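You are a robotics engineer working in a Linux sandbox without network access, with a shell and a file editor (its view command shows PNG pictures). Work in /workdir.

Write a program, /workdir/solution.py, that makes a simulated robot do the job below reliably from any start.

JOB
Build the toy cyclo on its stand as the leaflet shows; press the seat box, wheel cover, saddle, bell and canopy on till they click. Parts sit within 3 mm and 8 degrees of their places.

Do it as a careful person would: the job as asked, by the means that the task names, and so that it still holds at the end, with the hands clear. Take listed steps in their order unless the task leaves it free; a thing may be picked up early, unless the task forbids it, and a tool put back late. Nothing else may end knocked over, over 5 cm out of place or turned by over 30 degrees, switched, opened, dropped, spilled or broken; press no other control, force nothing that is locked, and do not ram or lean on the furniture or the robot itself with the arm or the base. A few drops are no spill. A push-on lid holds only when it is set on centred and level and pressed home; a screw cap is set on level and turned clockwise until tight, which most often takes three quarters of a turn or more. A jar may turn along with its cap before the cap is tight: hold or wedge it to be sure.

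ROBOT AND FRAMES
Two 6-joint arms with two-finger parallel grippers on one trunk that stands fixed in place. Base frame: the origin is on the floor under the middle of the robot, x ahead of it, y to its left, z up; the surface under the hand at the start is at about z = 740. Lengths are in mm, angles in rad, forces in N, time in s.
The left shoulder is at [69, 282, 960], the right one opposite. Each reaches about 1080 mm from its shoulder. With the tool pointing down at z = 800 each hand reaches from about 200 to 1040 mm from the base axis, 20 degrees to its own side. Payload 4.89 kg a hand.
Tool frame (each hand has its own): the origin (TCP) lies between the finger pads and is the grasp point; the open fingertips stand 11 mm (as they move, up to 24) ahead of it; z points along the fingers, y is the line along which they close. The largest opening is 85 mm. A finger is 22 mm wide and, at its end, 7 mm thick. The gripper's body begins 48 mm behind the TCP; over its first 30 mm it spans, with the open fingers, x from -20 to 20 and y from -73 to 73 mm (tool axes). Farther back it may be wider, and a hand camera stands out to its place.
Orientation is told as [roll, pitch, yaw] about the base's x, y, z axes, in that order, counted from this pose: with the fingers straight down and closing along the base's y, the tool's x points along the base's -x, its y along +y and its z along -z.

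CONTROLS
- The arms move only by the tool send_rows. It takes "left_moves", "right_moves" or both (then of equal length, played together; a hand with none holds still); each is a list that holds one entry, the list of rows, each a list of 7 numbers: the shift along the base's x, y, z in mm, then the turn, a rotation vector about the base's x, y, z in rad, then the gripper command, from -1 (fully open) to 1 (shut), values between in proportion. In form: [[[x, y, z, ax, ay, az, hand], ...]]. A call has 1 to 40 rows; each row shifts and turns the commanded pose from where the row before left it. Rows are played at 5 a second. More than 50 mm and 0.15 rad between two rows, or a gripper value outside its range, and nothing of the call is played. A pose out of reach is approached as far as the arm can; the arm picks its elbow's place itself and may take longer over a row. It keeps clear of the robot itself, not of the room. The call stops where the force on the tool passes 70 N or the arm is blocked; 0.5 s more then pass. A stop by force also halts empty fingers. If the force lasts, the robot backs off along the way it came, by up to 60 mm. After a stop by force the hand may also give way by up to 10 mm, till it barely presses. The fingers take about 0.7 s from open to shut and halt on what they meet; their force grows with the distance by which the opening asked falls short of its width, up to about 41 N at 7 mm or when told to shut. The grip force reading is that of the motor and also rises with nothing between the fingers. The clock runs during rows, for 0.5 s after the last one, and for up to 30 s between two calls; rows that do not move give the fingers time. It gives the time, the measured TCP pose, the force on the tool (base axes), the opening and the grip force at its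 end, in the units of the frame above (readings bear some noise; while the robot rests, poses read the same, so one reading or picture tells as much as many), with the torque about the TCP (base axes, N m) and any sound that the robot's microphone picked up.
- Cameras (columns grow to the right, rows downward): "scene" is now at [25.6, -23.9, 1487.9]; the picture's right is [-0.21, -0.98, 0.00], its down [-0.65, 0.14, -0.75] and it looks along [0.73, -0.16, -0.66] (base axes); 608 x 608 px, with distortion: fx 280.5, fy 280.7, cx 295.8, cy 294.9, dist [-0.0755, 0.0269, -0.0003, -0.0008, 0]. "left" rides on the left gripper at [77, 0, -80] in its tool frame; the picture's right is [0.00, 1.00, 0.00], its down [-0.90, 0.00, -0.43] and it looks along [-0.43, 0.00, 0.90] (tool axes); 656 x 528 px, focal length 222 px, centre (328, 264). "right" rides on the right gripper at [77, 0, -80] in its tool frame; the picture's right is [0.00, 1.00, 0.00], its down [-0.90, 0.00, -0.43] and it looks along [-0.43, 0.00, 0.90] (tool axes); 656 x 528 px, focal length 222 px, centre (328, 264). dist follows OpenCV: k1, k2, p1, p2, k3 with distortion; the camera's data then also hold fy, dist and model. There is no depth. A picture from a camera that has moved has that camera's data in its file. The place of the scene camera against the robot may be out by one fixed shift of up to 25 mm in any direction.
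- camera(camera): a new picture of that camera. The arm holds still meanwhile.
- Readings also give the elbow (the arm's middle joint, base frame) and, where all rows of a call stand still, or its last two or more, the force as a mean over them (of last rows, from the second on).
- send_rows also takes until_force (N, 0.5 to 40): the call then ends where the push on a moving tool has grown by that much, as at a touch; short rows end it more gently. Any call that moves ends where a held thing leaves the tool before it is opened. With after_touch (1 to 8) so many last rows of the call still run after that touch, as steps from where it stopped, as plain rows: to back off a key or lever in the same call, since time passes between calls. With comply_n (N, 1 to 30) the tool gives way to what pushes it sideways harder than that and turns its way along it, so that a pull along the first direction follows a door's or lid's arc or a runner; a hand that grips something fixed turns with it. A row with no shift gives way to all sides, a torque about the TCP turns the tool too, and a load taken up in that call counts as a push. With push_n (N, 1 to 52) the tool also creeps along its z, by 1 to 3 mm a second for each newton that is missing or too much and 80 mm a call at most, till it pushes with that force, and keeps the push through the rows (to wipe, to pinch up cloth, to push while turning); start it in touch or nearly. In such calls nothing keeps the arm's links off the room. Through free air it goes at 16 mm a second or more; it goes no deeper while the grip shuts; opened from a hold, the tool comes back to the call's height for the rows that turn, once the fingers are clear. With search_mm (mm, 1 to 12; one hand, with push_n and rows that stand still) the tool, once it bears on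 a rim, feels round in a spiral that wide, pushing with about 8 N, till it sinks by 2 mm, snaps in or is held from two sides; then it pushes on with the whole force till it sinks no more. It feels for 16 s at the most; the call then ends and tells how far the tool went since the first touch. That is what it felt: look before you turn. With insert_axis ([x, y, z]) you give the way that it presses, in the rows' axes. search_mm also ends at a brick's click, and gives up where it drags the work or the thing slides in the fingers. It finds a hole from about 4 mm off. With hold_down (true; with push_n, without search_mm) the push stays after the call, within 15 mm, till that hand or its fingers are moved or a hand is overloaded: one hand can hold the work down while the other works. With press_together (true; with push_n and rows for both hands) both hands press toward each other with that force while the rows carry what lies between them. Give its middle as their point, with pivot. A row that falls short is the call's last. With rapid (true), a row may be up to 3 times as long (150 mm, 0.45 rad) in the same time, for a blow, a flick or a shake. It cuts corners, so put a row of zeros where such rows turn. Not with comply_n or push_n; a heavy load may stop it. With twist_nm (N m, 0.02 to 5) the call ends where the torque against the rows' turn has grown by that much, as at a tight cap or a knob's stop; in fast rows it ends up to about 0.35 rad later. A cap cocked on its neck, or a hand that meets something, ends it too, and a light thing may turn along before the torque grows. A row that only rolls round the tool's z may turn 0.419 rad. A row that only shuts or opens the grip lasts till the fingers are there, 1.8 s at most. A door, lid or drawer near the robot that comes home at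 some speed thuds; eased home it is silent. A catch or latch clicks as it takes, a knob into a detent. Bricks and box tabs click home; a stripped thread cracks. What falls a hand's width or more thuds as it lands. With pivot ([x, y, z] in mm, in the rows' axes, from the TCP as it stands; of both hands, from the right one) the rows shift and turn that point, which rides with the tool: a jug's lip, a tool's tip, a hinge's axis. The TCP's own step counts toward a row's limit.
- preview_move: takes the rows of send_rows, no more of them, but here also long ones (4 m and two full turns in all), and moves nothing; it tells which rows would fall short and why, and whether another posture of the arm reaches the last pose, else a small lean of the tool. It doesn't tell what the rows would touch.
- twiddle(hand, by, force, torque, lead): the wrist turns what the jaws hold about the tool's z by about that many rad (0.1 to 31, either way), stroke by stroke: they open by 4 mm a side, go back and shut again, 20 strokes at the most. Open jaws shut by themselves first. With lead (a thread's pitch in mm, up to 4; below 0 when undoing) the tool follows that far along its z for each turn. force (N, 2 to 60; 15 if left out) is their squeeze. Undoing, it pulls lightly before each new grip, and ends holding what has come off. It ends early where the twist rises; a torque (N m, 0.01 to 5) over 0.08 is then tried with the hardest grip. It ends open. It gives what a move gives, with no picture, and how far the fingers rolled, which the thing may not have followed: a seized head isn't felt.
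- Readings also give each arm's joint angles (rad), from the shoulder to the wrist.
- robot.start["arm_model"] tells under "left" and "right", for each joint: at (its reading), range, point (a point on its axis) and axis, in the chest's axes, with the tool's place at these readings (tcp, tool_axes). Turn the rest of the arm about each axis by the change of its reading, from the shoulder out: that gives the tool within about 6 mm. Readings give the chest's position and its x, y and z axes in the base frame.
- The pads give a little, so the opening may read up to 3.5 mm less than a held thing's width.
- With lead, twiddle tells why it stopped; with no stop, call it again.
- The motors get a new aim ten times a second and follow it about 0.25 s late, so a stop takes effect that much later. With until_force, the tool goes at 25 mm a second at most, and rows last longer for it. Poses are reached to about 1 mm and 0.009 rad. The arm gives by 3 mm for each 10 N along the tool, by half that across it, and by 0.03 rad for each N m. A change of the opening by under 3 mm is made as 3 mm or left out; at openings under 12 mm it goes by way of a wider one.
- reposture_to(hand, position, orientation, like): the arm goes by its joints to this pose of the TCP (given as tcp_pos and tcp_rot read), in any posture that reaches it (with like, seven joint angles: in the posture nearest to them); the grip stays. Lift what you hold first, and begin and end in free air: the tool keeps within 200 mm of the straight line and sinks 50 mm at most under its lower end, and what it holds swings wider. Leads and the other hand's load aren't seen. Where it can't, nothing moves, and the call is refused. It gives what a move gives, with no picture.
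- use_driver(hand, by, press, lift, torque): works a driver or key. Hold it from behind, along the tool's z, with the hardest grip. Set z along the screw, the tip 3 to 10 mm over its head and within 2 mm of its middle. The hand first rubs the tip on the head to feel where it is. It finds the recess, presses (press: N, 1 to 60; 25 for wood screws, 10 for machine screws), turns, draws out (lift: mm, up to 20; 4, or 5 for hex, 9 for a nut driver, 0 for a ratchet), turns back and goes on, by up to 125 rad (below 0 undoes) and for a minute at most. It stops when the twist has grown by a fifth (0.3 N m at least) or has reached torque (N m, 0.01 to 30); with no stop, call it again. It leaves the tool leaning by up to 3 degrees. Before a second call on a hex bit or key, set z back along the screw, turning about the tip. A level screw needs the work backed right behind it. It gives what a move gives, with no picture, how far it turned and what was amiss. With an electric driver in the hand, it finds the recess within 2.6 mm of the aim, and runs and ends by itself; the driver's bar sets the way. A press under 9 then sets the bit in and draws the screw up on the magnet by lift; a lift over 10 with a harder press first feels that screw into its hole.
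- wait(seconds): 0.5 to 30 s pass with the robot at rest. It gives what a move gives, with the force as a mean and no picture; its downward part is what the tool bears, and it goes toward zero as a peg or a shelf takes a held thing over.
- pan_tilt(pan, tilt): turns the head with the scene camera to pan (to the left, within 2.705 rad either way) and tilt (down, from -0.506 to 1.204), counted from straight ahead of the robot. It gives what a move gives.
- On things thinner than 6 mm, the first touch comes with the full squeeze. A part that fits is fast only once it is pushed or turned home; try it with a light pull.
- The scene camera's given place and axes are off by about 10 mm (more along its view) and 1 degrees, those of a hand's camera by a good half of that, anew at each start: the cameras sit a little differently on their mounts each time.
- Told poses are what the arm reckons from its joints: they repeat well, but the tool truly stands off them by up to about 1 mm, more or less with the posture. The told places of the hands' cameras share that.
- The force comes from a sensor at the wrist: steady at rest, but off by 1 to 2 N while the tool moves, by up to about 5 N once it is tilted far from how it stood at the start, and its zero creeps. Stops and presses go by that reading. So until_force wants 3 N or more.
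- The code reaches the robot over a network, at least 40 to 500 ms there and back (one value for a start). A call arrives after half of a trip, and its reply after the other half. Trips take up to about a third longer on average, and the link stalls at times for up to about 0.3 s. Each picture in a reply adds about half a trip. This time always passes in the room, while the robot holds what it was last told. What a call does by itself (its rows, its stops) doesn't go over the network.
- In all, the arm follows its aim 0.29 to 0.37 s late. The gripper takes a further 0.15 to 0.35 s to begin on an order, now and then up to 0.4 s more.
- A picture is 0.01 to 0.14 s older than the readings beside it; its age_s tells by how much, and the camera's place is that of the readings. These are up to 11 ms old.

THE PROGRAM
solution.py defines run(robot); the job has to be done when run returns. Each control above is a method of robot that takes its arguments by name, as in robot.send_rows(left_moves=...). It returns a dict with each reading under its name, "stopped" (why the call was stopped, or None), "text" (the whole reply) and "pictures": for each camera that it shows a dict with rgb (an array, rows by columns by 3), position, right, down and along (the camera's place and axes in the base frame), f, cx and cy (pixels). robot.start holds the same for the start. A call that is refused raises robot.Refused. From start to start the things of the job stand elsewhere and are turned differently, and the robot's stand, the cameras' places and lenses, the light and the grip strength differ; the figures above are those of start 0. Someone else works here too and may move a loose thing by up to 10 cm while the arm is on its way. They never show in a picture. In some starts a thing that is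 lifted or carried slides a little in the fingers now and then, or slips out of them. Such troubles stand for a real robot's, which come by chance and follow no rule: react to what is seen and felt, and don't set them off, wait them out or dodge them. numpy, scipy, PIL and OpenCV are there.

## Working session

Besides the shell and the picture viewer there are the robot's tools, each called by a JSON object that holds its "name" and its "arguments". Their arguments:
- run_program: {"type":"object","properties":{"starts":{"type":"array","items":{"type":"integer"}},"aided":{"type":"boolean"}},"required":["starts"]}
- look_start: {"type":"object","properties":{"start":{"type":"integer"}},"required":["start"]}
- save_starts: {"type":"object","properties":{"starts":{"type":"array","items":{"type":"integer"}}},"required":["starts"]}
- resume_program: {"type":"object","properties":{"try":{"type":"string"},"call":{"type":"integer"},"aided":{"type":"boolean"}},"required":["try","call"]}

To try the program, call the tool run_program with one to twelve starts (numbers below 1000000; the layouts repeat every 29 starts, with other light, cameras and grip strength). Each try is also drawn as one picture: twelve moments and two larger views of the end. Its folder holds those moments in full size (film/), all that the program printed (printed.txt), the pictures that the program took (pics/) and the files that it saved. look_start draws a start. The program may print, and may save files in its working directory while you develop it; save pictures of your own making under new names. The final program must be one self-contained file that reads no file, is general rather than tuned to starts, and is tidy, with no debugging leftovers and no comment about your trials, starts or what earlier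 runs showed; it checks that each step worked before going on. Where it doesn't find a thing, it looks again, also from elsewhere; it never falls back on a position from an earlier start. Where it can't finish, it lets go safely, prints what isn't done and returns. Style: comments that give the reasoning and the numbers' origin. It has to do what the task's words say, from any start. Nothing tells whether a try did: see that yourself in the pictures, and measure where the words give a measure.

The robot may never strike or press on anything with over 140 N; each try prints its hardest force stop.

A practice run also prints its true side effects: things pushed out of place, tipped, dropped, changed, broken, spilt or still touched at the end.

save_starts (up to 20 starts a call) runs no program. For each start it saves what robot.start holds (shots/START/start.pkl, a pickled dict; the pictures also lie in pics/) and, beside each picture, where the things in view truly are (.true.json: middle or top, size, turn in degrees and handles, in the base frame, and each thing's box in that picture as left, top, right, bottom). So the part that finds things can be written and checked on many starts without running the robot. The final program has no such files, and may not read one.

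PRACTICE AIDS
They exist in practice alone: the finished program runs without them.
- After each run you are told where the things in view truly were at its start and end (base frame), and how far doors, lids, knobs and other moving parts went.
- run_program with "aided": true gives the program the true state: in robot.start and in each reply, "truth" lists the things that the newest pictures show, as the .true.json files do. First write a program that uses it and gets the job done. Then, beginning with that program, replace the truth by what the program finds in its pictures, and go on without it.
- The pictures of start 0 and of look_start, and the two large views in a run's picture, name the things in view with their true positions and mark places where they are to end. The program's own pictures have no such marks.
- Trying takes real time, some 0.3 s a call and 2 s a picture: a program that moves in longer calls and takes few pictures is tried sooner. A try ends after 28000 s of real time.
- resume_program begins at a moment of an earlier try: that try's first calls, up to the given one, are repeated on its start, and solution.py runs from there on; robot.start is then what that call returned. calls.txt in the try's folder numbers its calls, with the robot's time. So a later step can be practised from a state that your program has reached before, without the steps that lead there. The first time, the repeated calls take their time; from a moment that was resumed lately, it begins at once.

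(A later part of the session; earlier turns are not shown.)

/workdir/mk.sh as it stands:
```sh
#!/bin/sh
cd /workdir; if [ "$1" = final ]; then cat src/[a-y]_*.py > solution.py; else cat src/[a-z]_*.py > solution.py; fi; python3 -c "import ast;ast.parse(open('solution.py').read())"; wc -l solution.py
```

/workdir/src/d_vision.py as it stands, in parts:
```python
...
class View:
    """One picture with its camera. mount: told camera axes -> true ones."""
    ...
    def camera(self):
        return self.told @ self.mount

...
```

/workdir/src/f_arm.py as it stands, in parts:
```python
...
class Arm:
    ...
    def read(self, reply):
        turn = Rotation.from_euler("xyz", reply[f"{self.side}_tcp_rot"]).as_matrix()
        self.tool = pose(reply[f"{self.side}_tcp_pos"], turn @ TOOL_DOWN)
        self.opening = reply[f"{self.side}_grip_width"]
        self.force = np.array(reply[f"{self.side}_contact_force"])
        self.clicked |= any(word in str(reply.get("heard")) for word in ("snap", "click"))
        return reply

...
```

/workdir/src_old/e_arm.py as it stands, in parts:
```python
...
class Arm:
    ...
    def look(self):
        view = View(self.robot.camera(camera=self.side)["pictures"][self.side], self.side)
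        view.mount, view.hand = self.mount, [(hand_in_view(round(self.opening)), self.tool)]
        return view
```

{"name": "run_program", "arguments": {"starts": [32,34], "aided": true}}

```text
start 32: the program ran to its end; ended at 8 s after 4 calls; force stops 0; side effects: none; picture: runs/011_start32/film.png
truly, at the start (base frame, mm): cyclo frame middle [488.0, 177.0, 753.0], turned -84.0 degrees; front wheel pair middle [765.0, 374.0, 786.0], turned -90.0 degrees; pedal crank middle [575.0, 376.0, 786.0], turned -90.0 degrees; single wheel middle [660.0, 376.0, 786.0], turned -90.0 degrees; footrest middle [892.0, -225.0, 760.0], turned -55.0 degrees; handlebar middle [667.0, -397.0, 784.0], turned -72.0 degrees; seat pad middle [913.0, -357.0, 748.0], turned 124.0 degrees; backrest middle [708.0, -313.0, 784.0], turned 136.0 degrees; seat box middle [738.0, -226.0, 759.0], turned 99.0 degrees; wheel cover middle [780.0, 40.0, 761.0], turned 30.0 degrees; saddle middle [570.0, -272.0, 753.0], turned -19.0 degrees; bell middle [828.0, -289.0, 748.0], turned 46.0 degrees; canopy middle [463.0, -45.0, 749.0], turned -35.0 degrees
truly, at the end (base frame, mm): cyclo frame middle [488.0, 177.0, 753.0], turned -84.0 degrees; front wheel pair middle [765.0, 374.0, 786.0], turned -90.0 degrees; pedal crank middle [575.0, 376.0, 786.0], turned -90.0 degrees; single wheel middle [660.0, 376.0, 786.0], turned -90.0 degrees; footrest middle [892.0, -225.0, 760.0], turned -55.0 degrees; handlebar middle [667.0, -397.0, 784.0], turned -72.0 degrees; seat pad middle [913.0, -357.0, 748.0], turned 124.0 degrees; backrest middle [708.0, -313.0, 784.0], turned 136.0 degrees; seat box middle [738.0, -226.0, 759.0], turned 99.0 degrees; wheel cover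 middle [780.0, 40.0, 761.0], turned 30.0 degrees; saddle middle [570.0, -272.0, 753.0], turned -19.0 degrees; bell middle [828.0, -289.0, 748.0], turned 46.0 degrees; canopy middle [463.0, -45.0, 749.0], turned -35.0 degrees
Traceback (most recent call last):
  File "solution.py", line 1641, in run
    try: _run(_spy)
         ~~~~^^^^^^
  File "solution.py", line 1575, in run
    Job(robot).build()
    ~~~~~~~~~~~~~~~~^^
  File "solution.py", line 1546, in build
    self.take_stock()
    ~~~~~~~~~~~~~~~^^
  File "solution.py", line 1262, in take_stock
    views = self.survey(offset)
  File "solution.py", line 1225, in survey
    views.append(arm.look())
                 ~~~~~~~~^^
  File "solution.py", line 1602, in g
    t = time.time(); r = f(self, *a, **kw); after(self, a, r, time.time() - t); return r
                         ~^^^^^^^^^^^^^^^^
  File "solution.py", line 939, in look
    view = View(self.read(self.robot.camera(camera=self.side))["pictures"][self.side], self.side)
                ~~~~~~~~~^^^^^^^^^^^^^^^^^^^^^^^^^^^^^^^^^^^^^
  File "solution.py", line 861, in read
    turn = Rotation.from_euler("xyz", reply[f"{self.side}_tcp_rot"]).as_matrix()
                                      ~~~~~^^^^^^^^^^^^^^^^^^^^^^^^
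KeyError: 'left_tcp_rot'
calls 4 sim 8s real 5s

start 34: the program ran to its end; ended at 9 s after 4 calls; force stops 0; side effects: none; picture: runs/011_start34/film.png
truly, at the start (base frame, mm): cyclo frame middle [461.0, 168.0, 753.0], turned 28.0 degrees; front wheel pair middle [715.0, 374.0, 786.0], turned -90.0 degrees; pedal crank middle [525.0, 376.0, 786.0], turned -90.0 degrees; single wheel middle [610.0, 376.0, 786.0], turned -90.0 degrees; footrest middle [716.0, 259.0, 760.0], turned -76.0 degrees; handlebar middle [544.0, -392.0, 784.0], turned -98.0 degrees; seat pad middle [872.0, -225.0, 748.0], turned 60.0 degrees; backrest middle [659.0, -207.0, 784.0], turned -113.0 degrees; seat box middle [348.0, -371.0, 759.0], turned 76.0 degrees; wheel cover middle [744.0, -83.0, 761.0], turned -164.0 degrees; saddle middle [790.0, -417.0, 753.0], turned -3.0 degrees; bell middle [433.0, -357.0, 748.0], turned -116.0 degrees; canopy middle [695.0, 25.0, 749.0], turned -101.0 degrees
truly, at the end (base frame, mm): cyclo frame middle [461.0, 168.0, 753.0], turned 28.0 degrees; front wheel pair middle [715.0, 374.0, 786.0], turned -90.0 degrees; pedal crank middle [525.0, 376.0, 786.0], turned -90.0 degrees; single wheel middle [610.0, 376.0, 786.0], turned -90.0 degrees; footrest middle [716.0, 259.0, 760.0], turned -76.0 degrees; handlebar middle [544.0, -392.0, 784.0], turned -98.0 degrees; seat pad middle [872.0, -225.0, 748.0], turned 60.0 degrees; backrest middle [659.0, -207.0, 784.0], turned -113.0 degrees; seat box middle [348.0, -371.0, 759.0], turned 76.0 degrees; wheel cover middle [744.0, -83.0, 761.0], turned -164.0 degrees; saddle middle [790.0, -417.0, 753.0], turned -3.0 degrees; bell middle [433.0, -357.0, 748.0], turned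 -116.0 degrees; canopy middle [695.0, 25.0, 749.0], turned -101.0 degrees
Traceback (most recent call last):
  File "solution.py", line 1641, in run
    try: _run(_spy)
         ~~~~^^^^^^
  File "solution.py", line 1575, in run
    Job(robot).build()
    ~~~~~~~~~~~~~~~~^^
  File "solution.py", line 1546, in build
    self.take_stock()
    ~~~~~~~~~~~~~~~^^
  File "solution.py", line 1262, in take_stock
    views = self.survey(offset)
  File "solution.py", line 1225, in survey
    views.append(arm.look())
                 ~~~~~~~~^^
  File "solution.py", line 1602, in g
    t = time.time(); r = f(self, *a, **kw); after(self, a, r, time.time() - t); return r
                         ~^^^^^^^^^^^^^^^^
  File "solution.py", line 939, in look
    view = View(self.read(self.robot.camera(camera=self.side))["pictures"][self.side], self.side)
                ~~~~~~~~~^^^^^^^^^^^^^^^^^^^^^^^^^^^^^^^^^^^^^
  File "solution.py", line 861, in read
    turn = Rotation.from_euler("xyz", reply[f"{self.side}_tcp_rot"]).as_matrix()
                                      ~~~~~^^^^^^^^^^^^^^^^^^^^^^^^
KeyError: 'left_tcp_rot'
calls 4 sim 8s real 5s
```

```bash
cd /workdir && cat > sb.py <<'E'
def sub(f,a,b,n=1):
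    f='/workdir/src/'+f; s=open(f).read(); assert s.count(a)==n,(f,a,s.count(a)); open(f,'w').write(s.replace(a,b))
def cut(f,a,b,new):
    """replace from the start of a up to the start of b (or the end)"""
    f='/workdir/src/'+f; s=open(f).read(); i=s.index(a); j=s.index(b,i+1) if b else len(s); open(f,'w').write(s[:i]+new+s[j:])
E
python3 - <<'E'
from sb import *
sub('f_arm.py','View(self.read(self.robot.camera(camera=self.side))["pictures"]','View(self.robot.camera(camera=self.side)["pictures"]')
E
./mk.sh
```

```text
1643 solution.py
```

{"name": "run_program", "arguments": {"starts": [32,34], "aided": true}}

```text
start 32: the program ran to its end; ended at 642 s after 289 calls; force stops 0; side effects: none; picture: runs/012_start32/film.png
truly, at the start (base frame, mm): cyclo frame middle [488.0, 177.0, 753.0], turned -84.0 degrees; front wheel pair middle [765.0, 374.0, 786.0], turned -90.0 degrees; pedal crank middle [575.0, 376.0, 786.0], turned -90.0 degrees; single wheel middle [660.0, 376.0, 786.0], turned -90.0 degrees; footrest middle [892.0, -225.0, 760.0], turned -55.0 degrees; handlebar middle [667.0, -397.0, 784.0], turned -72.0 degrees; seat pad middle [913.0, -357.0, 748.0], turned 124.0 degrees; backrest middle [708.0, -313.0, 784.0], turned 136.0 degrees; seat box middle [738.0, -226.0, 759.0], turned 99.0 degrees; wheel cover middle [780.0, 40.0, 761.0], turned 30.0 degrees; saddle middle [570.0, -272.0, 753.0], turned -19.0 degrees; bell middle [828.0, -289.0, 748.0], turned 46.0 degrees; canopy middle [463.0, -45.0, 749.0], turned -35.0 degrees
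truly, at the end (base frame, mm): cyclo frame middle [620.0, 6.0, 797.0], turned -90.0 degrees; front wheel pair middle [620.0, 82.0, 795.0], turned 90.0 degrees; pedal crank middle [621.0, -23.0, 795.0], turned -90.0 degrees; single wheel middle [620.0, -113.0, 795.0], turned -89.0 degrees; footrest middle [892.0, -225.0, 760.0], turned -55.0 degrees; handlebar middle [667.0, -397.0, 784.0], turned -72.0 degrees; seat pad middle [913.0, -357.0, 748.0], turned 124.0 degrees; backrest middle [708.0, -313.0, 784.0], turned 136.0 degrees; seat box middle [767.0, -140.0, 759.0], turned 46.0 degrees; wheel cover middle [780.0, 40.0, 761.0], turned 30.0 degrees; saddle middle [570.0, -272.0, 753.0], turned -19.0 degrees; bell middle [828.0, -289.0, 748.0], turned 46.0 degrees; canopy middle [463.0, -45.0, 749.0], turned -35.0 degrees; leaflet middle [1008.0, 45.0, 873.0], turned -89.0 degrees
nge [0.73 1.28 0.03] [ 0.17 -0.26 -0.24] shift [ 0.27 -0.07  0.65] sup 0.98/78
[146] seat box: left final=True w=53.6 open 74/59 tilt 56/60 cost 4.3/5.4 cam [-0.5  0.  -0.9] at [ 792. -113.] (1.3s)
seat box: not where it was: seat box
   find seat box (1) area 0.96 edges 0.52/255 [ 766.3 -139.5  740. ] [-0. -0. 46.]
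[158] seat box: right final=True w=67.6 open 85/82 tilt 0/0 cost 0.5/0.9 cam [ 0. -1.  0.] at [ 766. -139.] (3.0s)
seat box: not where it was: footrest
   find footrest (1) area 0.66 edges 0.38/193 [ 894.1 -228.1  740. ] [  0.  -0. -55.]
   find footrest (7) area 0.67 edges 0.38/193 [ 894.1 -228.1  740. ] [  0.   -0.  -54.9]
   find footrest (1) area 0.52 edges 0.81/254 [ 893.7 -227.8  739.9] [  0.   -0.  -54.7]
[189] seat box: right final=True w=67.6 open 85/82 tilt 0/0 cost 0.5/0.9 cam [ 0. -1.  0.] at [ 766. -140.] (2.4s)
seat box: not where it was: footrest
   find footrest (1) area 0.68 edges 0.38/193 [ 894.1 -228.2  740. ] [  0.   -0.  -54.9]
   find footrest (7) area 0.68 edges 0.38/193 [ 894.1 -228.2  740. ] [  0.   -0.  -54.9]
   find footrest (1) area 0.54 edges 0.84/253 [ 893.8 -227.9  739.8] [ -0.   -0.  -54.9]
[221] seat box: right final=True w=67.6 open 85/82 tilt 0/0 cost 0.5/0.9 cam [ 0. -1.  0.] at [ 766. -139.] (3.3s)
seat box: not where it was: footrest
   find footrest (1) area 0.68 edges 0.39/193 [ 894.1 -228.1  740. ] [  0.  -0. -55.]
   find footrest (7) area 0.68 edges 0.39/193 [ 894.1 -228.1  740. ] [  0.   -0.  -54.9]
   find footrest (1) area 0.55 edges 0.81/253 [ 893.8 -227.9  739.9] [  0.   -0.  -54.7]
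[253] seat box: right final=True w=67.6 open 85/82 tilt 0/0 cost 0.5/0.9 cam [ 0. -1.  0.] at [ 766. -139.] (3.0s)
seat box: not where it was: footrest
   find footrest (1) area 0.69 edges 0.38/193 [ 894.3 -228.   740. ] [  0.   -0.  -54.9]
   find footrest (7) area 0.69 edges 0.38/193 [ 894.2 -228.   740. ] [  0.   -0.  -54.9]
   find footrest (1) area 0.54 edges 0.81/252 [ 893.7 -227.6  739.8] [ -0.   -0.  -54.7]
[285] seat box: right final=True w=67.6 open 85/82 tilt 0/0 cost 0.5/0.9 cam [ 0. -1.  0.] at [ 766. -139.] (3.8s)
seat box: not where it was: footrest
Traceback (most recent call last):
  File "solution.py", line 1641, in run
    try: _run(_spy)
         ~~~~^^^^^^
  File "solution.py", line 1575, in run
    Job(robot).build()
    ~~~~~~~~~~~~~~~~^^
  File "solution.py", line 1558, in build
    raise Trouble(f"gave up on the {name}")
<run_path>.Trouble: gave up on the seat box
calls 289 sim 642s real 495s

start 34: the program ran to its end; ended at 1052 s after 456 calls; force stops 0; side effects: none; picture: runs/012_start34/film.png
truly, at the start (base frame, mm): cyclo frame middle [461.0, 168.0, 753.0], turned 28.0 degrees; front wheel pair middle [715.0, 374.0, 786.0], turned -90.0 degrees; pedal crank middle [525.0, 376.0, 786.0], turned -90.0 degrees; single wheel middle [610.0, 376.0, 786.0], turned -90.0 degrees; footrest middle [716.0, 259.0, 760.0], turned -76.0 degrees; handlebar middle [544.0, -392.0, 784.0], turned -98.0 degrees; seat pad middle [872.0, -225.0, 748.0], turned 60.0 degrees; backrest middle [659.0, -207.0, 784.0], turned -113.0 degrees; seat box middle [348.0, -371.0, 759.0], turned 76.0 degrees; wheel cover middle [744.0, -83.0, 761.0], turned -164.0 degrees; saddle middle [790.0, -417.0, 753.0], turned -3.0 degrees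; bell middle [433.0, -357.0, 748.0], turned -116.0 degrees; canopy middle [695.0, 25.0, 749.0], turned -101.0 degrees
truly, at the end (base frame, mm): cyclo frame middle [571.0, 5.0, 797.0], turned -90.0 degrees; front wheel pair middle [570.0, 82.0, 795.0], turned -90.0 degrees; pedal crank middle [571.0, -24.0, 795.0], turned -90.0 degrees; single wheel middle [570.0, -114.0, 795.0], turned 90.0 degrees; footrest middle [571.0, 143.0, 820.0], turned -90.0 degrees; handlebar middle [571.0, 19.0, 844.0], turned 90.0 degrees; seat pad middle [570.0, 88.0, 837.0], turned -91.0 degrees; backrest middle [571.0, 58.0, 873.0], turned -90.0 degrees; seat box middle [571.0, 80.0, 819.0], turned -90.0 degrees; wheel cover middle [571.0, -113.0, 821.0], turned -90.0 degrees; saddle middle [571.0, -21.0, 834.0], turned -90.0 degrees; bell middle [571.0, 19.0, 888.0], turned 81.0 degrees; canopy middle [571.0, 93.0, 916.0], turned -90.0 degrees
0 cost 0.7/0.9 cam [-1.  0.  0.] at [695.  25.] (2.2s)
   [432] grip change [ 0.25 -0.03 -0.24] [ 0.17  0.3  -0.3 ] shift [ 0.5  -0.64  0.31] sup 0.93/464
   [435] grip change [0.36 0.57 0.39] [ 0.05 -0.01  0.02] shift [ 0.89 -0.47  0.81] sup 0.93/464
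   [437] grip change [-0.25 -0.08 -0.02] [ 0.02  0.11 -0.01] shift [ 0.77 -0.76  0.98] sup 0.92/476
    down False [-0.21  0.37  0.82] [-0.6 -1.3  0.6]
    sits [-0.34 -0.73 -1.94] [ 0.45 -0.72  1.31] 0.07 489.0
    touch True [ 0.06 -0.53  2.18]
    push 8 -0.5 [-0.5 -1.1  7.3] False
   HEARD 448 snap
    push 12 -1.6 [-2.  -1.6 11.7] True
    frame
    sits [ 0.01  0.94 -1.74] [ 0.56 -0.45 -0.12] 0.63 70.0
    front wheel pair
    sits [-1.43  0.53 -1.31] [ 2.29 -0.17 -0.79] 0.71 111.0
    pedal crank
    sits [ 1.6   0.57 -0.66] [ 0.41 -0.    0.5 ] 0.66 47.0
    single wheel
    sits [ 0.06 -1.84  0.24] [-1.02 -0.11 -1.15] 0.39 4.0
    seat box
    sits [-0.23  0.56 -0.92] [ 0.5  -0.06 -0.  ] 0.52 42.0
    wheel cover
    sits [-0.06  0.71 -0.56] [0.63 0.13 0.21] 0.85 99.0
    footrest
    sits [-0.56  1.05 -1.24] [ 0.34 -0.1   0.09] 0.68 31.0
    saddle
    sits [-0.02  0.02 -0.73] [-0.05  0.07  0.36] 0.76 48.0
    seat pad
    sits [ 0.84  0.03 -0.83] [-0.2   0.08 -0.59] 0.91 30.0
    handlebar
    sits [-0.42  0.45 -1.13] [-0.01  0.44  0.36] 0.74 77.0
    bell
    sits [-0.11  0.52 -0.63] [-0.31  0.38 -0.01] 0.57 43.0
    backrest
    sits [-0.9   1.28 -0.32] [ 1.56 -2.53 -0.31] 0.71 18.0
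    canopy
    sits [-5.49 -0.08 -1.9 ] [ 0.08 -4.47  0.04] 0.92 486.0
    frame
    sits [ 0.08 -0.23 -1.02] [ 0.96 -0.63  0.18] 0.56 65.0
    front wheel pair
    sits [-1.14 -0.61 -0.63] [-2.02 -0.31  0.48] 0.57 108.0
    pedal crank
    sits [ 0.54 -0.    0.26] [ 0.91 -0.48 -0.62] 0.42 47.0
    single wheel
    sits [1.19 1.47 0.34] [0.58 0.23 1.04] 0.34 6.0
    seat box
    sits [-0.18 -0.37 -0.57] [ 0.2  -0.35  0.32] 0.3 43.0
    wheel cover
    sits [0.06 0.06 0.04] [ 0.29  0.13 -0.1 ] 0.74 104.0
    footrest
    sits [-0.52  0.09 -0.76] [ 0.51 -0.7  -0.4 ] 0.83 20.0
    saddle
    sits [ 0.11 -0.31  0.04] [-0.08  0.53 -0.03] 0.53 51.0
    seat pad
    sits [ 0.92  2.06 -0.23] [ 0.51  0.35 -1.55] 0.48 24.0
    handlebar
    sits [-0.02 -0.18 -1.13] [0.12 0.26 0.17] 0.58 94.0
    bell
    sits [-0.53  2.34 -1.72] [-0.35  0.23  0.12] 0.39 33.0
    backrest
    sits [-0.34  0.3  -0.07] [ 0.16 -3.49  0.45] 0.72 25.0
    canopy
    sits [-5.48  0.14 -1.79] [ 0.41 -4.25 -0.08] 0.88 447.0
calls 456 sim 1052s real 936s
```

```bash
cd /workdir && cut -c1-200 runs/012_start34/printed.txt | head -260
```

```text
   find stand (1) area 0.86 edges 0.34/1741 [569.5 121.9 740.2] [  0.1  -0.  -90.5]
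   mounts ['[-0.7 -2.8 13. ] [ 0.  -0.2 -0.5]', '[ 0.2  1.7 -1.9] [-0.2  0.  -0.6]'] {'stand': 0.83}
   find seat box (1) area 0.86 edges 0.34/216 [ 346.8 -370.7  740.2] [ 0.  -0.  75.7]
   find seat box (7) area 0.86 edges 0.38/218 [ 348.1 -367.3  771.2] [-179.5    1.1 -103.5]
   find seat box (1) area 0.76 edges 0.46/242 [ 347.6 -369.4  740.1] [-0.  -0.  75.9]
   mounts ['[-2.1 -1.8 13. ] [-0.1 -0.1 -0.5]', '[-1.3  3.2 -1.6] [-0.2 -0.  -0.6]'] {'stand': 0.79, 'rack': 0.79, 'single': 0.65, 'pedal ': 0.79, 'front ': 0.78, 'frame': 0.67, 'wheel ': 0.76, 'seat 
[46] frame: left final=True w=21.8 open 42/42 tilt 0/0 cost 0.7/0.7 cam [-1.  0.  0.] at [393. 132.] (2.3s)
   [58] grip change [ 0.6  -0.51 -0.02] [ 0.07 -0.04  0.09] shift [-0.01  0.15  0.31] sup 0.84/464
   [61] grip change [-0.4   0.46  0.21] [-0.03  0.12  0.1 ] shift [ 0.14  0.11 -0.03] sup 0.85/461
    down False [ 0.25 -0.39  0.88] [-0.2  0.4 -0.7]
    sits [ 0.21 -0.05 -0.4 ] [ 0.05 -0.03  0.22] 0.9 649.0
[66] front wheel pair: left final=True w=9.3 open 29/29 tilt 8/7 cost 0.6/0.7 cam [-1.   0.   0.1] at [716. 374.] (1.3s)
   [77] grip change [ 0.22  0.44 -0.29] [0.22 0.18 0.54] shift [0.08 0.01 0.23] sup 0.68/350
   [80] grip change [-0.01  0.29 -0.01] [0.35 0.26 0.12] shift [ 0.23 -0.07  0.41] sup 0.63/361
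    down False [-0.29 -0.33  0.42] [0.1 0.2 1.8]
    sits [-0.34 -0.57 -0.21] [-1.2  -0.01 -0.1 ] 0.66 251.0
[85] pedal crank: left final=True w=36 open 56/56 tilt 15/0 cost 1.2/0.8 cam [ 1. -0.  0.] at [526. 376.] (4.2s)
   [96] grip change [-0.33 -0.91  0.01] [ 0.06  0.54 -0.13] shift [0.52 0.26 0.34] sup 0.53/132
   [96] grip change [-0.44 -0.92  0.23] [-0.01  0.78 -0.15] shift [0.52 0.26 0.34] sup 0.52/133
   [96] grip change [ 0.92 -0.15 11.15] [-0.05 -0.14 -0.01] shift [0.52 0.26 0.33] sup 0.05/148
   [99] grip change [ 0.15 -0.25  0.43] [-0.01 -0.49  0.  ] shift [0.56 0.14 0.17] sup 0.46/122
   [99] grip change [-0.01 -0.25  0.75] [ 0.03 -0.24  0.01] shift [0.56 0.14 0.17] sup 0.46/122
   [99] grip change [-1.03  0.45  8.77] [ 0.31  2.24 -0.15] shift [0.56 0.14 0.17] sup 0.04/121
    down False [ 0.11 -0.    0.14] [-0.6 -0.7  0.7]
    sits [ 0.84  0.11 -0.49] [-1.08  1.16 -0.13] 0.59 125.0
[104] single wheel: left final=True w=9.3 open 29/29 tilt 15/0 cost 0.9/1.1 cam [ 1. -0.  0.] at [611. 376.] (3.8s)
   [116] grip change [ 1.37  0.46 -0.2 ] [0.04 0.63 0.54] shift [ 0.53 -0.21 -0.07] sup 0.67/66
   [119] grip change [-0.53 -0.3   0.35] [ 0.02  0.38 -0.06] shift [ 0.41 -0.28 -0.12] sup 0.41/68
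   [119] grip change [-0.84 -0.28  0.62] [-0.07 -0.04  0.03] shift [ 0.42 -0.28 -0.12] sup 0.40/69
   [119] grip change [-2.81  0.83  9.73] [ 0.32 -0.16  0.36] shift [ 0.41 -0.28 -0.11] sup 0.10/176
    down False [0.19 0.14 0.83] [ 0.  -0.4  2. ]
    sits [1.75 0.28 1.74] [ 0.98  0.15 -1.3 ] 0.41 101.0
[124] seat box: right final=True w=67.6 open 85/82 tilt 0/0 cost 0.5/0.9 cam [-0.  1.  0.] at [ 349. -371.] (1.7s)
   [135] grip change [ 0.08 -0.05 -0.29] [ 0.07  0.18 -0.07] shift [-0.07 -0.54 -0.04] sup 0.81/132
   [138] grip change [-0.12  0.11  0.23] [-0.05 -0.26  0.02] shift [-0.27 -0.6  -0.07] sup 0.71/128
    down True [-0.03 -0.19  7.46] [-0.6 -0.4 -0.6]
   [142] grip change [-0.01 -0.18 -0.23] [ 0.02 -0.04  0.09] shift [-0.16 -0.52 -0.19] sup 0.71/129
    down False [ 0.43 -0.    1.81] [-0.7 -0.2  1.1]
    sits [0.14 0.16 0.98] [0.57 0.37 0.15] 0.5 125.0
    touch True [-0.04 -0.1   1.5 ]
    push 8 -0.1 [-2.1 -0.8  7.1] False
    push 12 -0.2 [-2.9 -1.7 11.3] False
    push 16 -0.4 [-3.4 -2.9 15.1] False
   HEARD 155 snap
    push 22 -1.6 [-5.6 -3.5 21.9] True
[156] wheel cover: right final=True w=46.8 open 67/67 tilt 0/0 cost 0.5/0.5 cam [ 1. -0.  0.] at [745. -83.] (0.3s)
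   [166] grip change [0.02 0.83 0.6 ] [ 0.28 -0.12  0.25] shift [-0.36 -0.08  0.62] sup 0.66/133
   [169] grip change [-0.11  0.22 -0.79] [ 0.04 -0.12  0.01] shift [-0.52 -0.03  0.07] sup 0.72/123
    down False [ 0.03 -0.15  1.07] [-0.7  0.2  2.3]
    sits [-0.18  0.28  0.06] [ 0.31 -0.25  0.46] 0.8 134.0
    touch True [0.25 0.2  2.14]
    touch True [-0.25  0.38  0.65]
    push 8 -0.2 [-0.8 -0.3  6.3] False
    push 12 -0.3 [-2.  -0.9 10.8] False
    push 16 -0.4 [-3.3 -1.5 17.1] False
    push 22 -0.6 [-3.7 -1.8 21.3] False
   HEARD 188 snap
    push 30 -1.4 [-5.7 -2.9 28.8] True
[190] footrest: left final=True w=53.6 open 74/74 tilt 0/0 cost 0.5/0.8 cam [-1.  0.  0.] at [717. 255.] (0.4s)
   [202] grip change [-0.33  0.68  0.05] [-0.06  0.22 -0.2 ] shift [ 0.59 -0.51  0.66] sup 0.88/76
   [205] grip change [-0.24 -0.16  0.29] [-0.01 -0.13  0.06] shift [ 0.39 -0.8  -0.04] sup 0.90/81
    down False [ 0.38  0.31 -0.03] [-0.4 -0.2  0.3]
    sits [-0.23  0.33  0.11] [ 0.01 -0.06  0.2 ] 0.94 107.0
[210] saddle: right final=True w=43.2 open 63/63 tilt 46/45 cost 2.9/2.9 cam [ 0.   0.7 -0.7] at [ 794. -383.] (0.4s)
   [223] grip change [-0.82  0.23  2.16] [ 0.17  1.04 -0.15] shift [ 0.59 -1.04  0.01] sup 0.57/178
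   [223] grip change [-0.7   0.3   2.69] [ 0.38  3.51 -0.42] shift [ 0.58 -1.04  0.01] sup 0.61/198
   [223] grip change [7.55 0.15 8.71] [-0.05 -3.32  0.1 ] shift [ 0.58 -1.01  0.01] sup 0.28/154
   [226] grip change [-0.85  0.31  0.85] [ 0.02 -1.57  0.09] shift [ 0.32 -1.13 -0.  ] sup 0.55/168
   [226] grip change [5.74 0.24 4.4 ] [-0.12  1.47  0.28] shift [ 0.34 -1.17  0.01] sup 0.30/186
   [226] grip change [7.13 0.23 6.67] [-0.25 -4.65  0.3 ] shift [ 0.34 -1.17  0.  ] sup 0.28/149
   [228] grip change [ 0.43 -0.27  0.06] [ 0.14  0.59 -0.11] shift [ 0.39 -0.97 -0.15] sup 0.59/156
   [228] grip change [ 0.98 -0.24 -0.55] [ 0.16  1.83 -0.04] shift [ 0.4  -0.99 -0.14] sup 0.62/191
   [230] grip change [-0.45  0.27  0.25] [ 0.14 -0.8   0.04] shift [ 0.55 -1.22 -0.16] sup 0.60/174
   [230] grip change [5.82 0.16 4.2 ] [-0.09  1.84  0.31] shift [ 0.57 -1.24 -0.15] sup 0.32/188
   [230] grip change [7.25 0.12 6.64] [-0.2  -4.48  0.26] shift [ 0.57 -1.23 -0.15] sup 0.29/152
    down True [0.05 0.09 5.82] [-0.7 -0.3  0. ]
   [234] grip change [ 0.19 -0.16  0.14] [ 0.11 -0.08  0.01] shift [ 0.53 -1.17 -0.05] sup 0.61/160
   [234] grip change [ 6.12 -0.29  4.51] [-0.17  2.57  0.33] shift [ 0.54 -1.18 -0.05] sup 0.33/160
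   [234] grip change [ 7.62 -0.29  6.72] [-0.32 -3.89  0.35] shift [ 0.54 -1.19 -0.04] sup 0.30/150
    down True [0.44 0.11 5.15] [-0.7 -0.6  0.2]
   [238] grip change [-0.48 -0.1   0.8 ] [ 0.01 -0.64  0.2 ] shift [ 0.6  -1.02 -0.33] sup 0.56/169
   [238] grip change [ 6.59 -0.24  3.98] [-0.22  1.29  0.43] shift [ 0.61 -1.03 -0.33] sup 0.32/168
   [238] grip change [ 7.58 -0.22  6.46] [-0.34 -3.96  0.4 ] shift [ 0.61 -1.05 -0.32] sup 0.30/150
   [240] grip change [ 0.35  0.08 -0.57] [ 0.17  0.95 -0.02] shift [ 0.53 -1.16 -0.26] sup 0.62/162
   [240] grip change [ 5.95 -0.02  4.46] [-0.08  3.36  0.26] shift [ 0.53 -1.17 -0.26] sup 0.35/163
   [240] grip change [ 7.65 -0.06  6.22] [-0.21 -3.14  0.25] shift [ 0.53 -1.17 -0.27] sup 0.30/151
   [242] grip change [ 0.5   0.31 -0.24] [0.14 0.25 0.07] shift [ 0.77 -1.27 -0.33] sup 0.64/162
    down True [-1.21 -0.11  5.67] [-0.3 -0.3 -0.7]
   [246] grip change [-1.09 -0.25  0.51] [ 0.09 -0.58  0.07] shift [ 0.56 -1.21 -0.25] sup 0.58/174
   [246] grip change [ 5.17 -0.34  4.45] [-0.13  2.44  0.33] shift [ 0.57 -1.23 -0.25] sup 0.36/158
   [246] grip change [ 6.95 -0.38  6.29] [-0.25 -4.53  0.31] shift [ 0.57 -1.23 -0.24] sup 0.30/149
    down True [0.27 0.21 5.34] [-0.7 -0.6 -1.1]
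   [250] grip change [ 0.41 -0.14  0.55] [ 0.05 -0.2   0.14] shift [ 0.41 -1.2  -0.43] sup 0.56/171
   [250] grip change [ 1.68 -0.31 -3.57] [-0.86 -5.99  0.36] shift [ 0.41 -1.2  -0.43] sup 0.62/158
   [252] grip change [-1.42 -0.13  3.  ] [ 0.27  5.71 -0.26] shift [ 0.35 -0.85 -0.03] sup 0.55/179
   [252] grip change [ 1.36 -0.24  1.43] [ 0.1   2.29 -0.16] shift [ 0.35 -0.84 -0.04] sup 0.43/161
   [252] grip change [ 7.11 -0.23  7.88] [-0.14  0.61  0.12] shift [ 0.35 -0.86 -0.04] sup 0.38/149
   [254] grip change [-0.44  0.52  0.57] [ 0.27 -0.22 -0.14] shift [ 0.5  -1.25 -0.01] sup 0.57/169
   [254] grip change [6.43 0.4  4.06] [-0.07  1.32  0.28] shift [ 0.51 -1.27 -0.  ] sup 0.34/167
   [254] grip change [7.59 0.41 6.24] [-0.1  -3.98  0.16] shift [ 0.52 -1.26 -0.  ] sup 0.28/151
   [256] grip change [ 0.78 -0.27 -0.14] [ 0.17  0.63 -0.05] shift [ 0.37 -1.12 -0.2 ] sup 0.60/164
   [256] grip change [ 0.85 -0.27 -0.16] [ 0.19  1.08 -0.07] shift [ 0.38 -1.12 -0.2 ] sup 0.62/190
    down True [ 0.5  -1.08  6.06] [-0.4 -0.3 -0.5]
   [260] grip change [-0.51  0.2   0.6 ] [ 0.1  -0.73  0.13] shift [ 0.51 -1.14 -0.26] sup 0.58/171
   [260] grip change [6.04 0.1  4.11] [-0.14  1.44  0.42] shift [ 0.53 -1.16 -0.26] sup 0.32/187
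   [260] grip change [7.37 0.08 6.55] [-0.24 -4.6   0.39] shift [ 0.53 -1.17 -0.26] sup 0.29/150
   [262] grip change [ 0.26 -0.11 -0.96] [0.07 0.19 0.01] shift [ 0.63 -1.05 -0.05] sup 0.60/160
   [262] grip change [ 5.86 -0.2   3.93] [-0.12  2.48  0.35] shift [ 0.63 -1.05 -0.05] sup 0.31/187
   [262] grip change [ 7.33 -0.23  6.26] [-0.24 -3.52  0.32] shift [ 0.63 -1.06 -0.05] sup 0.29/146
    down True [0.11 0.42 6.37] [-0.4 -0.1 -0.7]
saddle: the saddle doesn't go onto its pegs
   [269] grip change [-0.1  -0.64 -0.46] [-0.4  -3.06  0.21] shift [0.   0.12 0.21] sup 0.58/168
   [269] grip change [-0.59 -0.64  0.62] [-0.19 -2.06 -0.06] shift [0.   0.12 0.21] sup 0.59/169
   [269] grip change [-0.89 -0.64  1.23] [-0.17 -1.67 -0.22] shift [0.   0.12 0.21] sup 0.58/170
[273] saddle: right final=True w=43.2 open 63/63 tilt 46/45 cost 2.9/2.9 cam [ 0.   0.7 -0.7] at [ 794. -383.] (0.3s)
   [284] grip change [ 0.36  0.07 -0.16] [-0.15 -1.57 -0.04] shift [ 0.51 -1.12 -0.03] sup 0.63/166
   [287] grip change [-0.25  0.49  0.32] [-0.03  0.46 -0.09] shift [ 0.78 -1.17 -0.14] sup 0.59/157
   [287] grip change [0.43 0.48 3.04] [ 0.07 -4.59 -0.04] shift [ 0.78 -1.17 -0.14] sup 0.46/148
   [287] grip change [8.09 0.45 7.39] [ 0.06 -0.77  0.  ] shift [ 0.79 -1.2  -0.13] sup 0.37/153
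    down False [0.04 0.1  1.25] [-2.2 -0.6  2.3]
    sits [-0.07 -0.22  1.02] [0.45 0.06 0.19] 0.85 108.0
    touch True [-0.5   0.15  1.27]
    push 8 -0.2 [-1.3 -0.9  8.8] False
    push 12 -0.1 [-1.8 -0.4 11.3] False
   HEARD 299 snap
    push 16 -1.1 [-3.4 -2.2 15.1] True
[300] seat pad: right final=True w=49.6 open 70/64 tilt 8/8 cost 0.6/1.5 cam [ 1.   0.  -0.1] at [ 872. -224.] (1.9s)
   [311] grip change [-0.56  0.41  0.5 ] [-0.38  3.15 -0.87] shift [0.42 0.06 0.73] sup 0.69/19
   [314] grip change [-0.07  0.13  0.48] [-0.2  -2.4  -0.24] shift [ 0.57 -0.15  0.62] sup 0.77/19
   [316] grip change [-0.19  0.07 -0.02] [-0.12  0.   -0.07] shift [ 0.42 -0.12  0.68] sup 0.81/20
    down False [ 0.22 -0.28 -0.4 ] [-0.6  0.5 -0.3]
    sits [-0.32  0.32 -0.94] [ 0.39  0.61 -0.89] 0.91 95.0
[321] handlebar: right final=True w=19.8 open 40/40 tilt 0/0 cost 0.5/1.2 cam [-0.  1.  0.] at [ 545. -392.] (0.9s)
   [332] grip change [0.   0.68 0.04] [ 0.04  0.07 -0.04] shift [-0.01 -0.71  0.35] sup 0.68/144
   [335] grip change [ 0.37 -0.18  0.2 ] [-0.03  0.24 -0.2 ] shift [-0.01 -0.76  0.3 ] sup 0.69/143
    down False [0.55 0.15 0.24] [0.  0.  0.1]
    sits [ 0.03  0.14 -0.56] [0.17 0.45 0.17] 0.64 128.0
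[340] bell: right final=True w=17.9 open 38/38 tilt 0/0 cost 0.5/1.1 cam [ 0.9 -0.5  0. ] at [ 434. -358.] (5.4s)
bell: the bell lies otherwise than planned
[344] bell: right final=True w=17.9 open 38/38 tilt 0/0 cost 0.5/1.1 cam [ 0.9 -0.5  0. ] at [ 433. -358.] (5.7s)
bell: the bell lies otherwise than planned
[352] bell: right final=True w=17.9 open 38/38 tilt 0/0 cost 0.5/1.1 cam [ 0.9 -0.5  0. ] at [ 433. -358.] (6.4s)
bell: the bell lies otherwise than planned
[360] bell: right final=True w=17.9 open 38/38 tilt 0/0 cost 0.5/1.1 cam [ 0.9 -0.5  0. ] at [ 433. -358.] (5.4s)
bell: the bell lies otherwise than planned
[368] bell: right final=True w=17.9 open 38/38 tilt 0/0 cost 0.5/1.1 cam [ 0.9 -0.5  0. ] at [ 433. -358.] (5.3s)
bell: the bell lies otherwise than planned
[376] bell: right final=True w=17.9 open 38/38 tilt 0/0 cost 0.5/1.1 cam [ 0.9 -0.5  0. ] at [ 433. -358.] (5.2s)
   [387] grip change [0.22 0.13 0.11] [-0.04 -0.04  0.01] shift [-0.   -0.78  0.32] sup 0.83/36
   [390] grip change [ 0.57 -0.14 -1.09] [ 0.03  1.07 -0.  ] shift [ 0.1  -1.02  0.14] sup 0.86/34
    down False [0.03 0.14 2.2 ] [-0.4 -0.4  2.8]
    sits [-0.91  0.26  0.46] [-0.46 -0.15 -0.01] 0.57 61.0
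    touch True [-0.42  0.21  0.63]
   HEARD 400 snap
    push 8 -1.1 [-1.4 -0.5  8.2] True
[401] backrest: right final=True w=53.8 open 74/74 tilt 0/0 cost 0.5/0.6 cam [-1.  0.  0.] at [ 658. -209.] (0.2s)
   [412] grip change [-0.15 -0.35 -0.21] [0.02 0.14 0.11] shift [ 0.52 -0.51  0.83] sup 0.75/136
   [415] grip change [0.02 0.11 0.03] [0.03 0.25 0.01] shift [ 0.4  -0.69  1.02] sup 0.71/135
    down False [ 0.32  0.03 -0.39] [-0.1 -0.3 -0.4]
    sits [-0.91  0.45 -1.21] [ 0.36  0.49 -0.75] 0.62 84.0
[420] canopy: left final=True w=53.8 open 68/74 tilt 0/0 cost 0.7/0.9 cam [-1.  0.  0.] at [695.  25.] (2.2s)
   [432] grip change [ 0.25 -0.03 -0.24] [ 0.17  0.3  -0.3 ] shift [ 0.5  -0.64  0.31] sup 0.93/464
   [435] grip change [0.36 0.57 0.39] [ 0.05 -0.01  0.02] shift [ 0.89 -0.47  0.81] sup 0.93/464
   [437] grip change [-0.25 -0.08 -0.02] [ 0.02  0.11 -0.01] shift [ 0.77 -0.76  0.98] sup 0.92/476
    down False [-0.21  0.37  0.82] [-0.6 -1.3  0.6]
    sits [-0.34 -0.73 -1.94] [ 0.45 -0.72  1.31] 0.07 489.0
    touch True [ 0.06 -0.53  2.18]
    push 8 -0.5 [-0.5 -1.1  7.3] False
   HEARD 448 snap
    push 12 -1.6 [-2.  -1.6 11.7] True
    frame
    sits [ 0.01  0.94 -1.74] [ 0.56 -0.45 -0.12] 0.63 70.0
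    front wheel pair
    sits [-1.43  0.53 -1.31] [ 2.29 -0.17 -0.79] 0.71 111.0
    pedal crank
    sits [ 1.6   0.57 -0.66] [ 0.41 -0.    0.5 ] 0.66 47.0
    single wheel
    sits [ 0.06 -1.84  0.24] [-1.02 -0.11 -1.15] 0.39 4.0
    seat box
    sits [-0.23  0.56 -0.92] [ 0.5  -0.06 -0.  ] 0.52 42.0
    wheel cover
    sits [-0.06  0.71 -0.56] [0.63 0.13 0.21] 0.85 99.0
    footrest
    sits [-0.56  1.05 -1.24] [ 0.34 -0.1   0.09] 0.68 31.0
    saddle
    sits [-0.02  0.02 -0.73] [-0.05  0.07  0.36] 0.76 48.0
    seat pad
    sits [ 0.84  0.03 -0.83] [-0.2   0.08 -0.59] 0.91 30.0
    handlebar
    sits [-0.42  0.45 -1.13] [-0.01  0.44  0.36] 0.74 77.0
    bell
    sits [-0.11  0.52 -0.63] [-0.31  0.38 -0.01] 0.57 43.0
    backrest
    sits [-0.9   1.28 -0.32] [ 1.56 -2.53 -0.31] 0.71 18.0
    canopy
    sits [-5.49 -0.08 -1.9 ] [ 0.08 -4.47  0.04] 0.92 486.0
    frame
    sits [ 0.08 -0.23 -1.02] [ 0.96 -0.63  0.18] 0.56 65.0
    front wheel pair
    sits [-1.14 -0.61 -0.63] [-2.02 -0.31  0.48] 0.57 108.0
    pedal crank
    sits [ 0.54 -0.    0.26] [ 0.91 -0.48 -0.62] 0.42 47.0
    single wheel
    sits [1.19 1.47 0.34] [0.58 0.23 1.04] 0.34 6.0
    seat box
    sits [-0.18 -0.37 -0.57] [ 0.2  -0.35  0.32] 0.3 43.0
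    wheel cover
    sits [0.06 0.06 0.04] [ 0.29  0.13 -0.1 ] 0.74 104.0
    footrest
    sits [-0.52  0.09 -0.76] [ 0.51 -0.7  -0.4 ] 0.83 20.0
    saddle
    sits [ 0.11 -0.31  0.04] [-0.08  0.53 -0.03] 0.53 51.0
    seat pad
    sits [ 0.92  2.06 -0.23] [ 0.51  0.35 -1.55] 0.48 24.0
    handlebar
    sits [-0.02 -0.18 -1.13] [0.12 0.26 0.17] 0.58 94.0
    bell
    sits [-0.53  2.34 -1.72] [-0.35  0.23  0.12] 0.39 33.0
    backrest
    sits [-0.34  0.3  -0.07] [ 0.16 -3.49  0.45] 0.72 25.0
    canopy
    sits [-5.48  0.14 -1.79] [ 0.41 -4.25 -0.08] 0.88 447.0
calls 456 sim 1052s real 936s
```

```bash
cd /workdir && cut -c1-200 runs/012_start32/printed.txt | head -50
```

```text
   find stand (1) area 0.76 edges 0.22/2101 [622.4 127.1 740. ] [ -0.    0.  -89.9]
   mounts ['[-2.2 -3.6 -9.7] [-0.3 -0.4  0.6]', '[  2.7  -0.3 -12.2] [-0.5  0.3  0.1]'] {'stand': 0.86}
   mounts ['[-2.9 -2.6 -9.1] [-0.3 -0.4  0.6]', '[  1.3   2.4 -10.5] [-0.3  0.4  0.1]'] {'stand': 0.85, 'rack': 0.77, 'single': 0.75, 'pedal ': 0.79, 'front ': 0.78, 'frame': 0.74, 'wheel ': 0.77, 'se
[28] frame: left final=True w=21.8 open 42/42 tilt 0/0 cost 0.7/0.7 cam [-1.  0.  0.] at [479. 253.] (2.1s)
   [40] grip change [ 0.22  0.26 -0.21] [ 0.22 -0.11 -0.23] shift [-0.36 -0.07 -0.22] sup 0.90/379
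   [43] grip change [-0.14 -0.2   4.27] [-0.01 -0.77 -0.08] shift [-0.47 -0.02  0.1 ] sup 0.92/425
   [45] grip change [ 0.13 -0.13  0.57] [ 0.06  0.12 -0.03] shift [-0.33 -0.04 -0.1 ] sup 0.91/427
    down False [-0.16 -0.08  0.03] [ 0.  -0.3 -1.3]
    sits [ 0.15 -0.24 -0.42] [ 0.24 -0.14  0.23] 0.89 579.0
[50] front wheel pair: left final=True w=9.3 open 29/29 tilt 8/8 cost 0.6/0.7 cam [ 1.   0.  -0.1] at [765. 374.] (1.7s)
   [61] grip change [ 1.94 -0.45  5.61] [-0.01 -0.13 -0.1 ] shift [-0.56 -0.03 -0.2 ] sup 0.72/335
   [64] grip change [0.19 0.   0.52] [-0.16 -0.02 -0.16] shift [-0.63 -0.09 -0.24] sup 0.71/334
    down False [0.35 0.28 0.  ] [ 0.2 -1.2  0.2]
    sits [-0.64 -0.32 -0.84] [-0.93  0.14 -0.11] 0.74 234.0
[69] pedal crank: left final=True w=36 open 56/56 tilt 15/0 cost 1.1/0.8 cam [ 1. -0.  0.] at [575. 376.] (4.2s)
   [79] grip change [-0.33 -0.01  5.08] [-0.21 -1.1   0.23] shift [-0.02 -0.29  0.09] sup 0.59/120
   [79] grip change [-0.56 -0.03  5.53] [-0.21 -0.99  0.23] shift [-0.02 -0.29  0.09] sup 0.59/120
   [79] grip change [-0.8  -0.04  5.97] [-0.19 -0.89  0.24] shift [-0.02 -0.29  0.09] sup 0.59/119
   [82] grip change [ 0.13  0.3  -0.28] [ 0.07 -0.46  0.01] shift [ 0.03 -0.14  0.2 ] sup 0.54/108
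   [82] grip change [-0.12  0.28  0.27] [ 0.15 -0.15  0.04] shift [ 0.03 -0.14  0.2 ] sup 0.54/112
   [82] grip change [0.8 0.2 5.1] [ 0.29  2.12 -0.13] shift [ 0.03 -0.14  0.21] sup 0.17/112
    down False [ 0.43 -0.24  0.38] [-0.2 -0.7 -0.4]
    sits [-0.2   0.74 -0.44] [ 1.51 -1.38  1.5 ] 0.56 111.0
[87] single wheel: left final=True w=9.3 open 29/29 tilt 15/0 cost 0.9/1.1 cam [-1.  0.  0.] at [659. 376.] (3.9s)
   [99] grip change [-0.6  -0.14  0.33] [ 0.44 -0.04  0.03] shift [-0.48 -0.18 -0.14] sup 0.54/65
   [99] grip change [-0.73 -0.12  0.47] [ 0.44 -0.01  0.03] shift [-0.48 -0.18 -0.13] sup 0.52/68
   [99] grip change [-3.97  0.49 11.27] [ 0.41 -0.08  0.08] shift [-0.48 -0.18 -0.14] sup 0.27/101
   [102] grip change [-0.73  0.04 -0.08] [ 0.03 -0.02  0.04] shift [-0.13  0.27 -0.07] sup 0.43/44
   [102] grip change [-0.75  0.05  0.  ] [ 0.09 -0.02  0.04] shift [-0.13  0.27 -0.08] sup 0.45/40
   [102] grip change [ 2.16  0.58 13.13] [-0.12  0.07 -0.19] shift [-0.13  0.26 -0.08] sup 0.23/46
   [104] grip change [ 0.69 -0.2  -0.7 ] [ 1.17 -0.39  1.13] shift [-0.54  0.23  0.13] sup 0.30/95
   [104] grip change [ 0.25 -0.18 -0.2 ] [ 1.1  -0.37  1.23] shift [-0.54  0.25  0.13] sup 0.28/95
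   [104] grip change [ 1.96 -0.06 12.84] [-0.26  0.06 -0.15] shift [-0.53  0.23  0.12] sup 0.15/37
   [106] grip change [-2.71  0.75 -0.63] [ 0.7  -0.18  0.15] shift [-0.03  0.37 -0.22] sup 0.34/66
   [106] grip change [-6.17  0.62  5.19] [ 1.28 -0.51  0.59] shift [-0.03  0.37 -0.22] sup 0.26/98
   [106] grip change [ 4.32  0.24 11.3 ] [ 1.14 -0.14  0.71] shift [-0.03  0.36 -0.21] sup 0.22/87
    down False [0.69 0.17 0.46] [-0.3 -1.1  0.3]
    sits [-1.28  0.49  0.53] [-0.62  0.05 -1.76] 0.45 66.0
[111] seat box: right final=True w=53.6 open 74/59 tilt 0/0 cost 0.5/1.7 cam [-1.  0.  0.] at [ 737. -226.] (3.3s)
   STOP 123 stopped in row 13 (right hand): the held thing left the tool; the commanded pose is now the measured one
seat box: stopped in row 13 (right hand): the held thing left the tool; the commanded pose is now the measured one
   find seat box (7) area 0.98 edges 0.55/236 [ 719.8 -160.2  774.4] [-166.7   -0.6   67.9]
[131] seat box: right final=False w=53.6 open 74/74 tilt 40/26 cost 2.7/1.5 cam [ 0.8  0.  -0.6] at [ 720. -160.] (9.0s)
   [142] grip change [0.73 1.28 0.03] [ 0.17 -0.26 -0.24] shift [ 0.27 -0.07  0.65] sup 0.98/78
[146] seat box: left final=True w=53.6 open 74/59 tilt 56/60 cost 4.3/5.4 cam [-0.5  0.  -0.9] at [ 792. -113.] (1.3s)
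seat box: not where it was: seat box
   find seat box (1) area 0.96 edges 0.52/255 [ 766.3 -139.5  740. ] [-0. -0. 46.]
[158] seat box: right final=True w=67.6 open 85/82 tilt 0/0 cost 0.5/0.9 cam [ 0. -1.  0.] at [ 766. -139.] (3.0s)
seat box: not where it was: footrest
   find footrest (1) area 0.66 edges 0.38/193 [ 894.1 -228.1  740. ] [  0.  -0. -55.]
```

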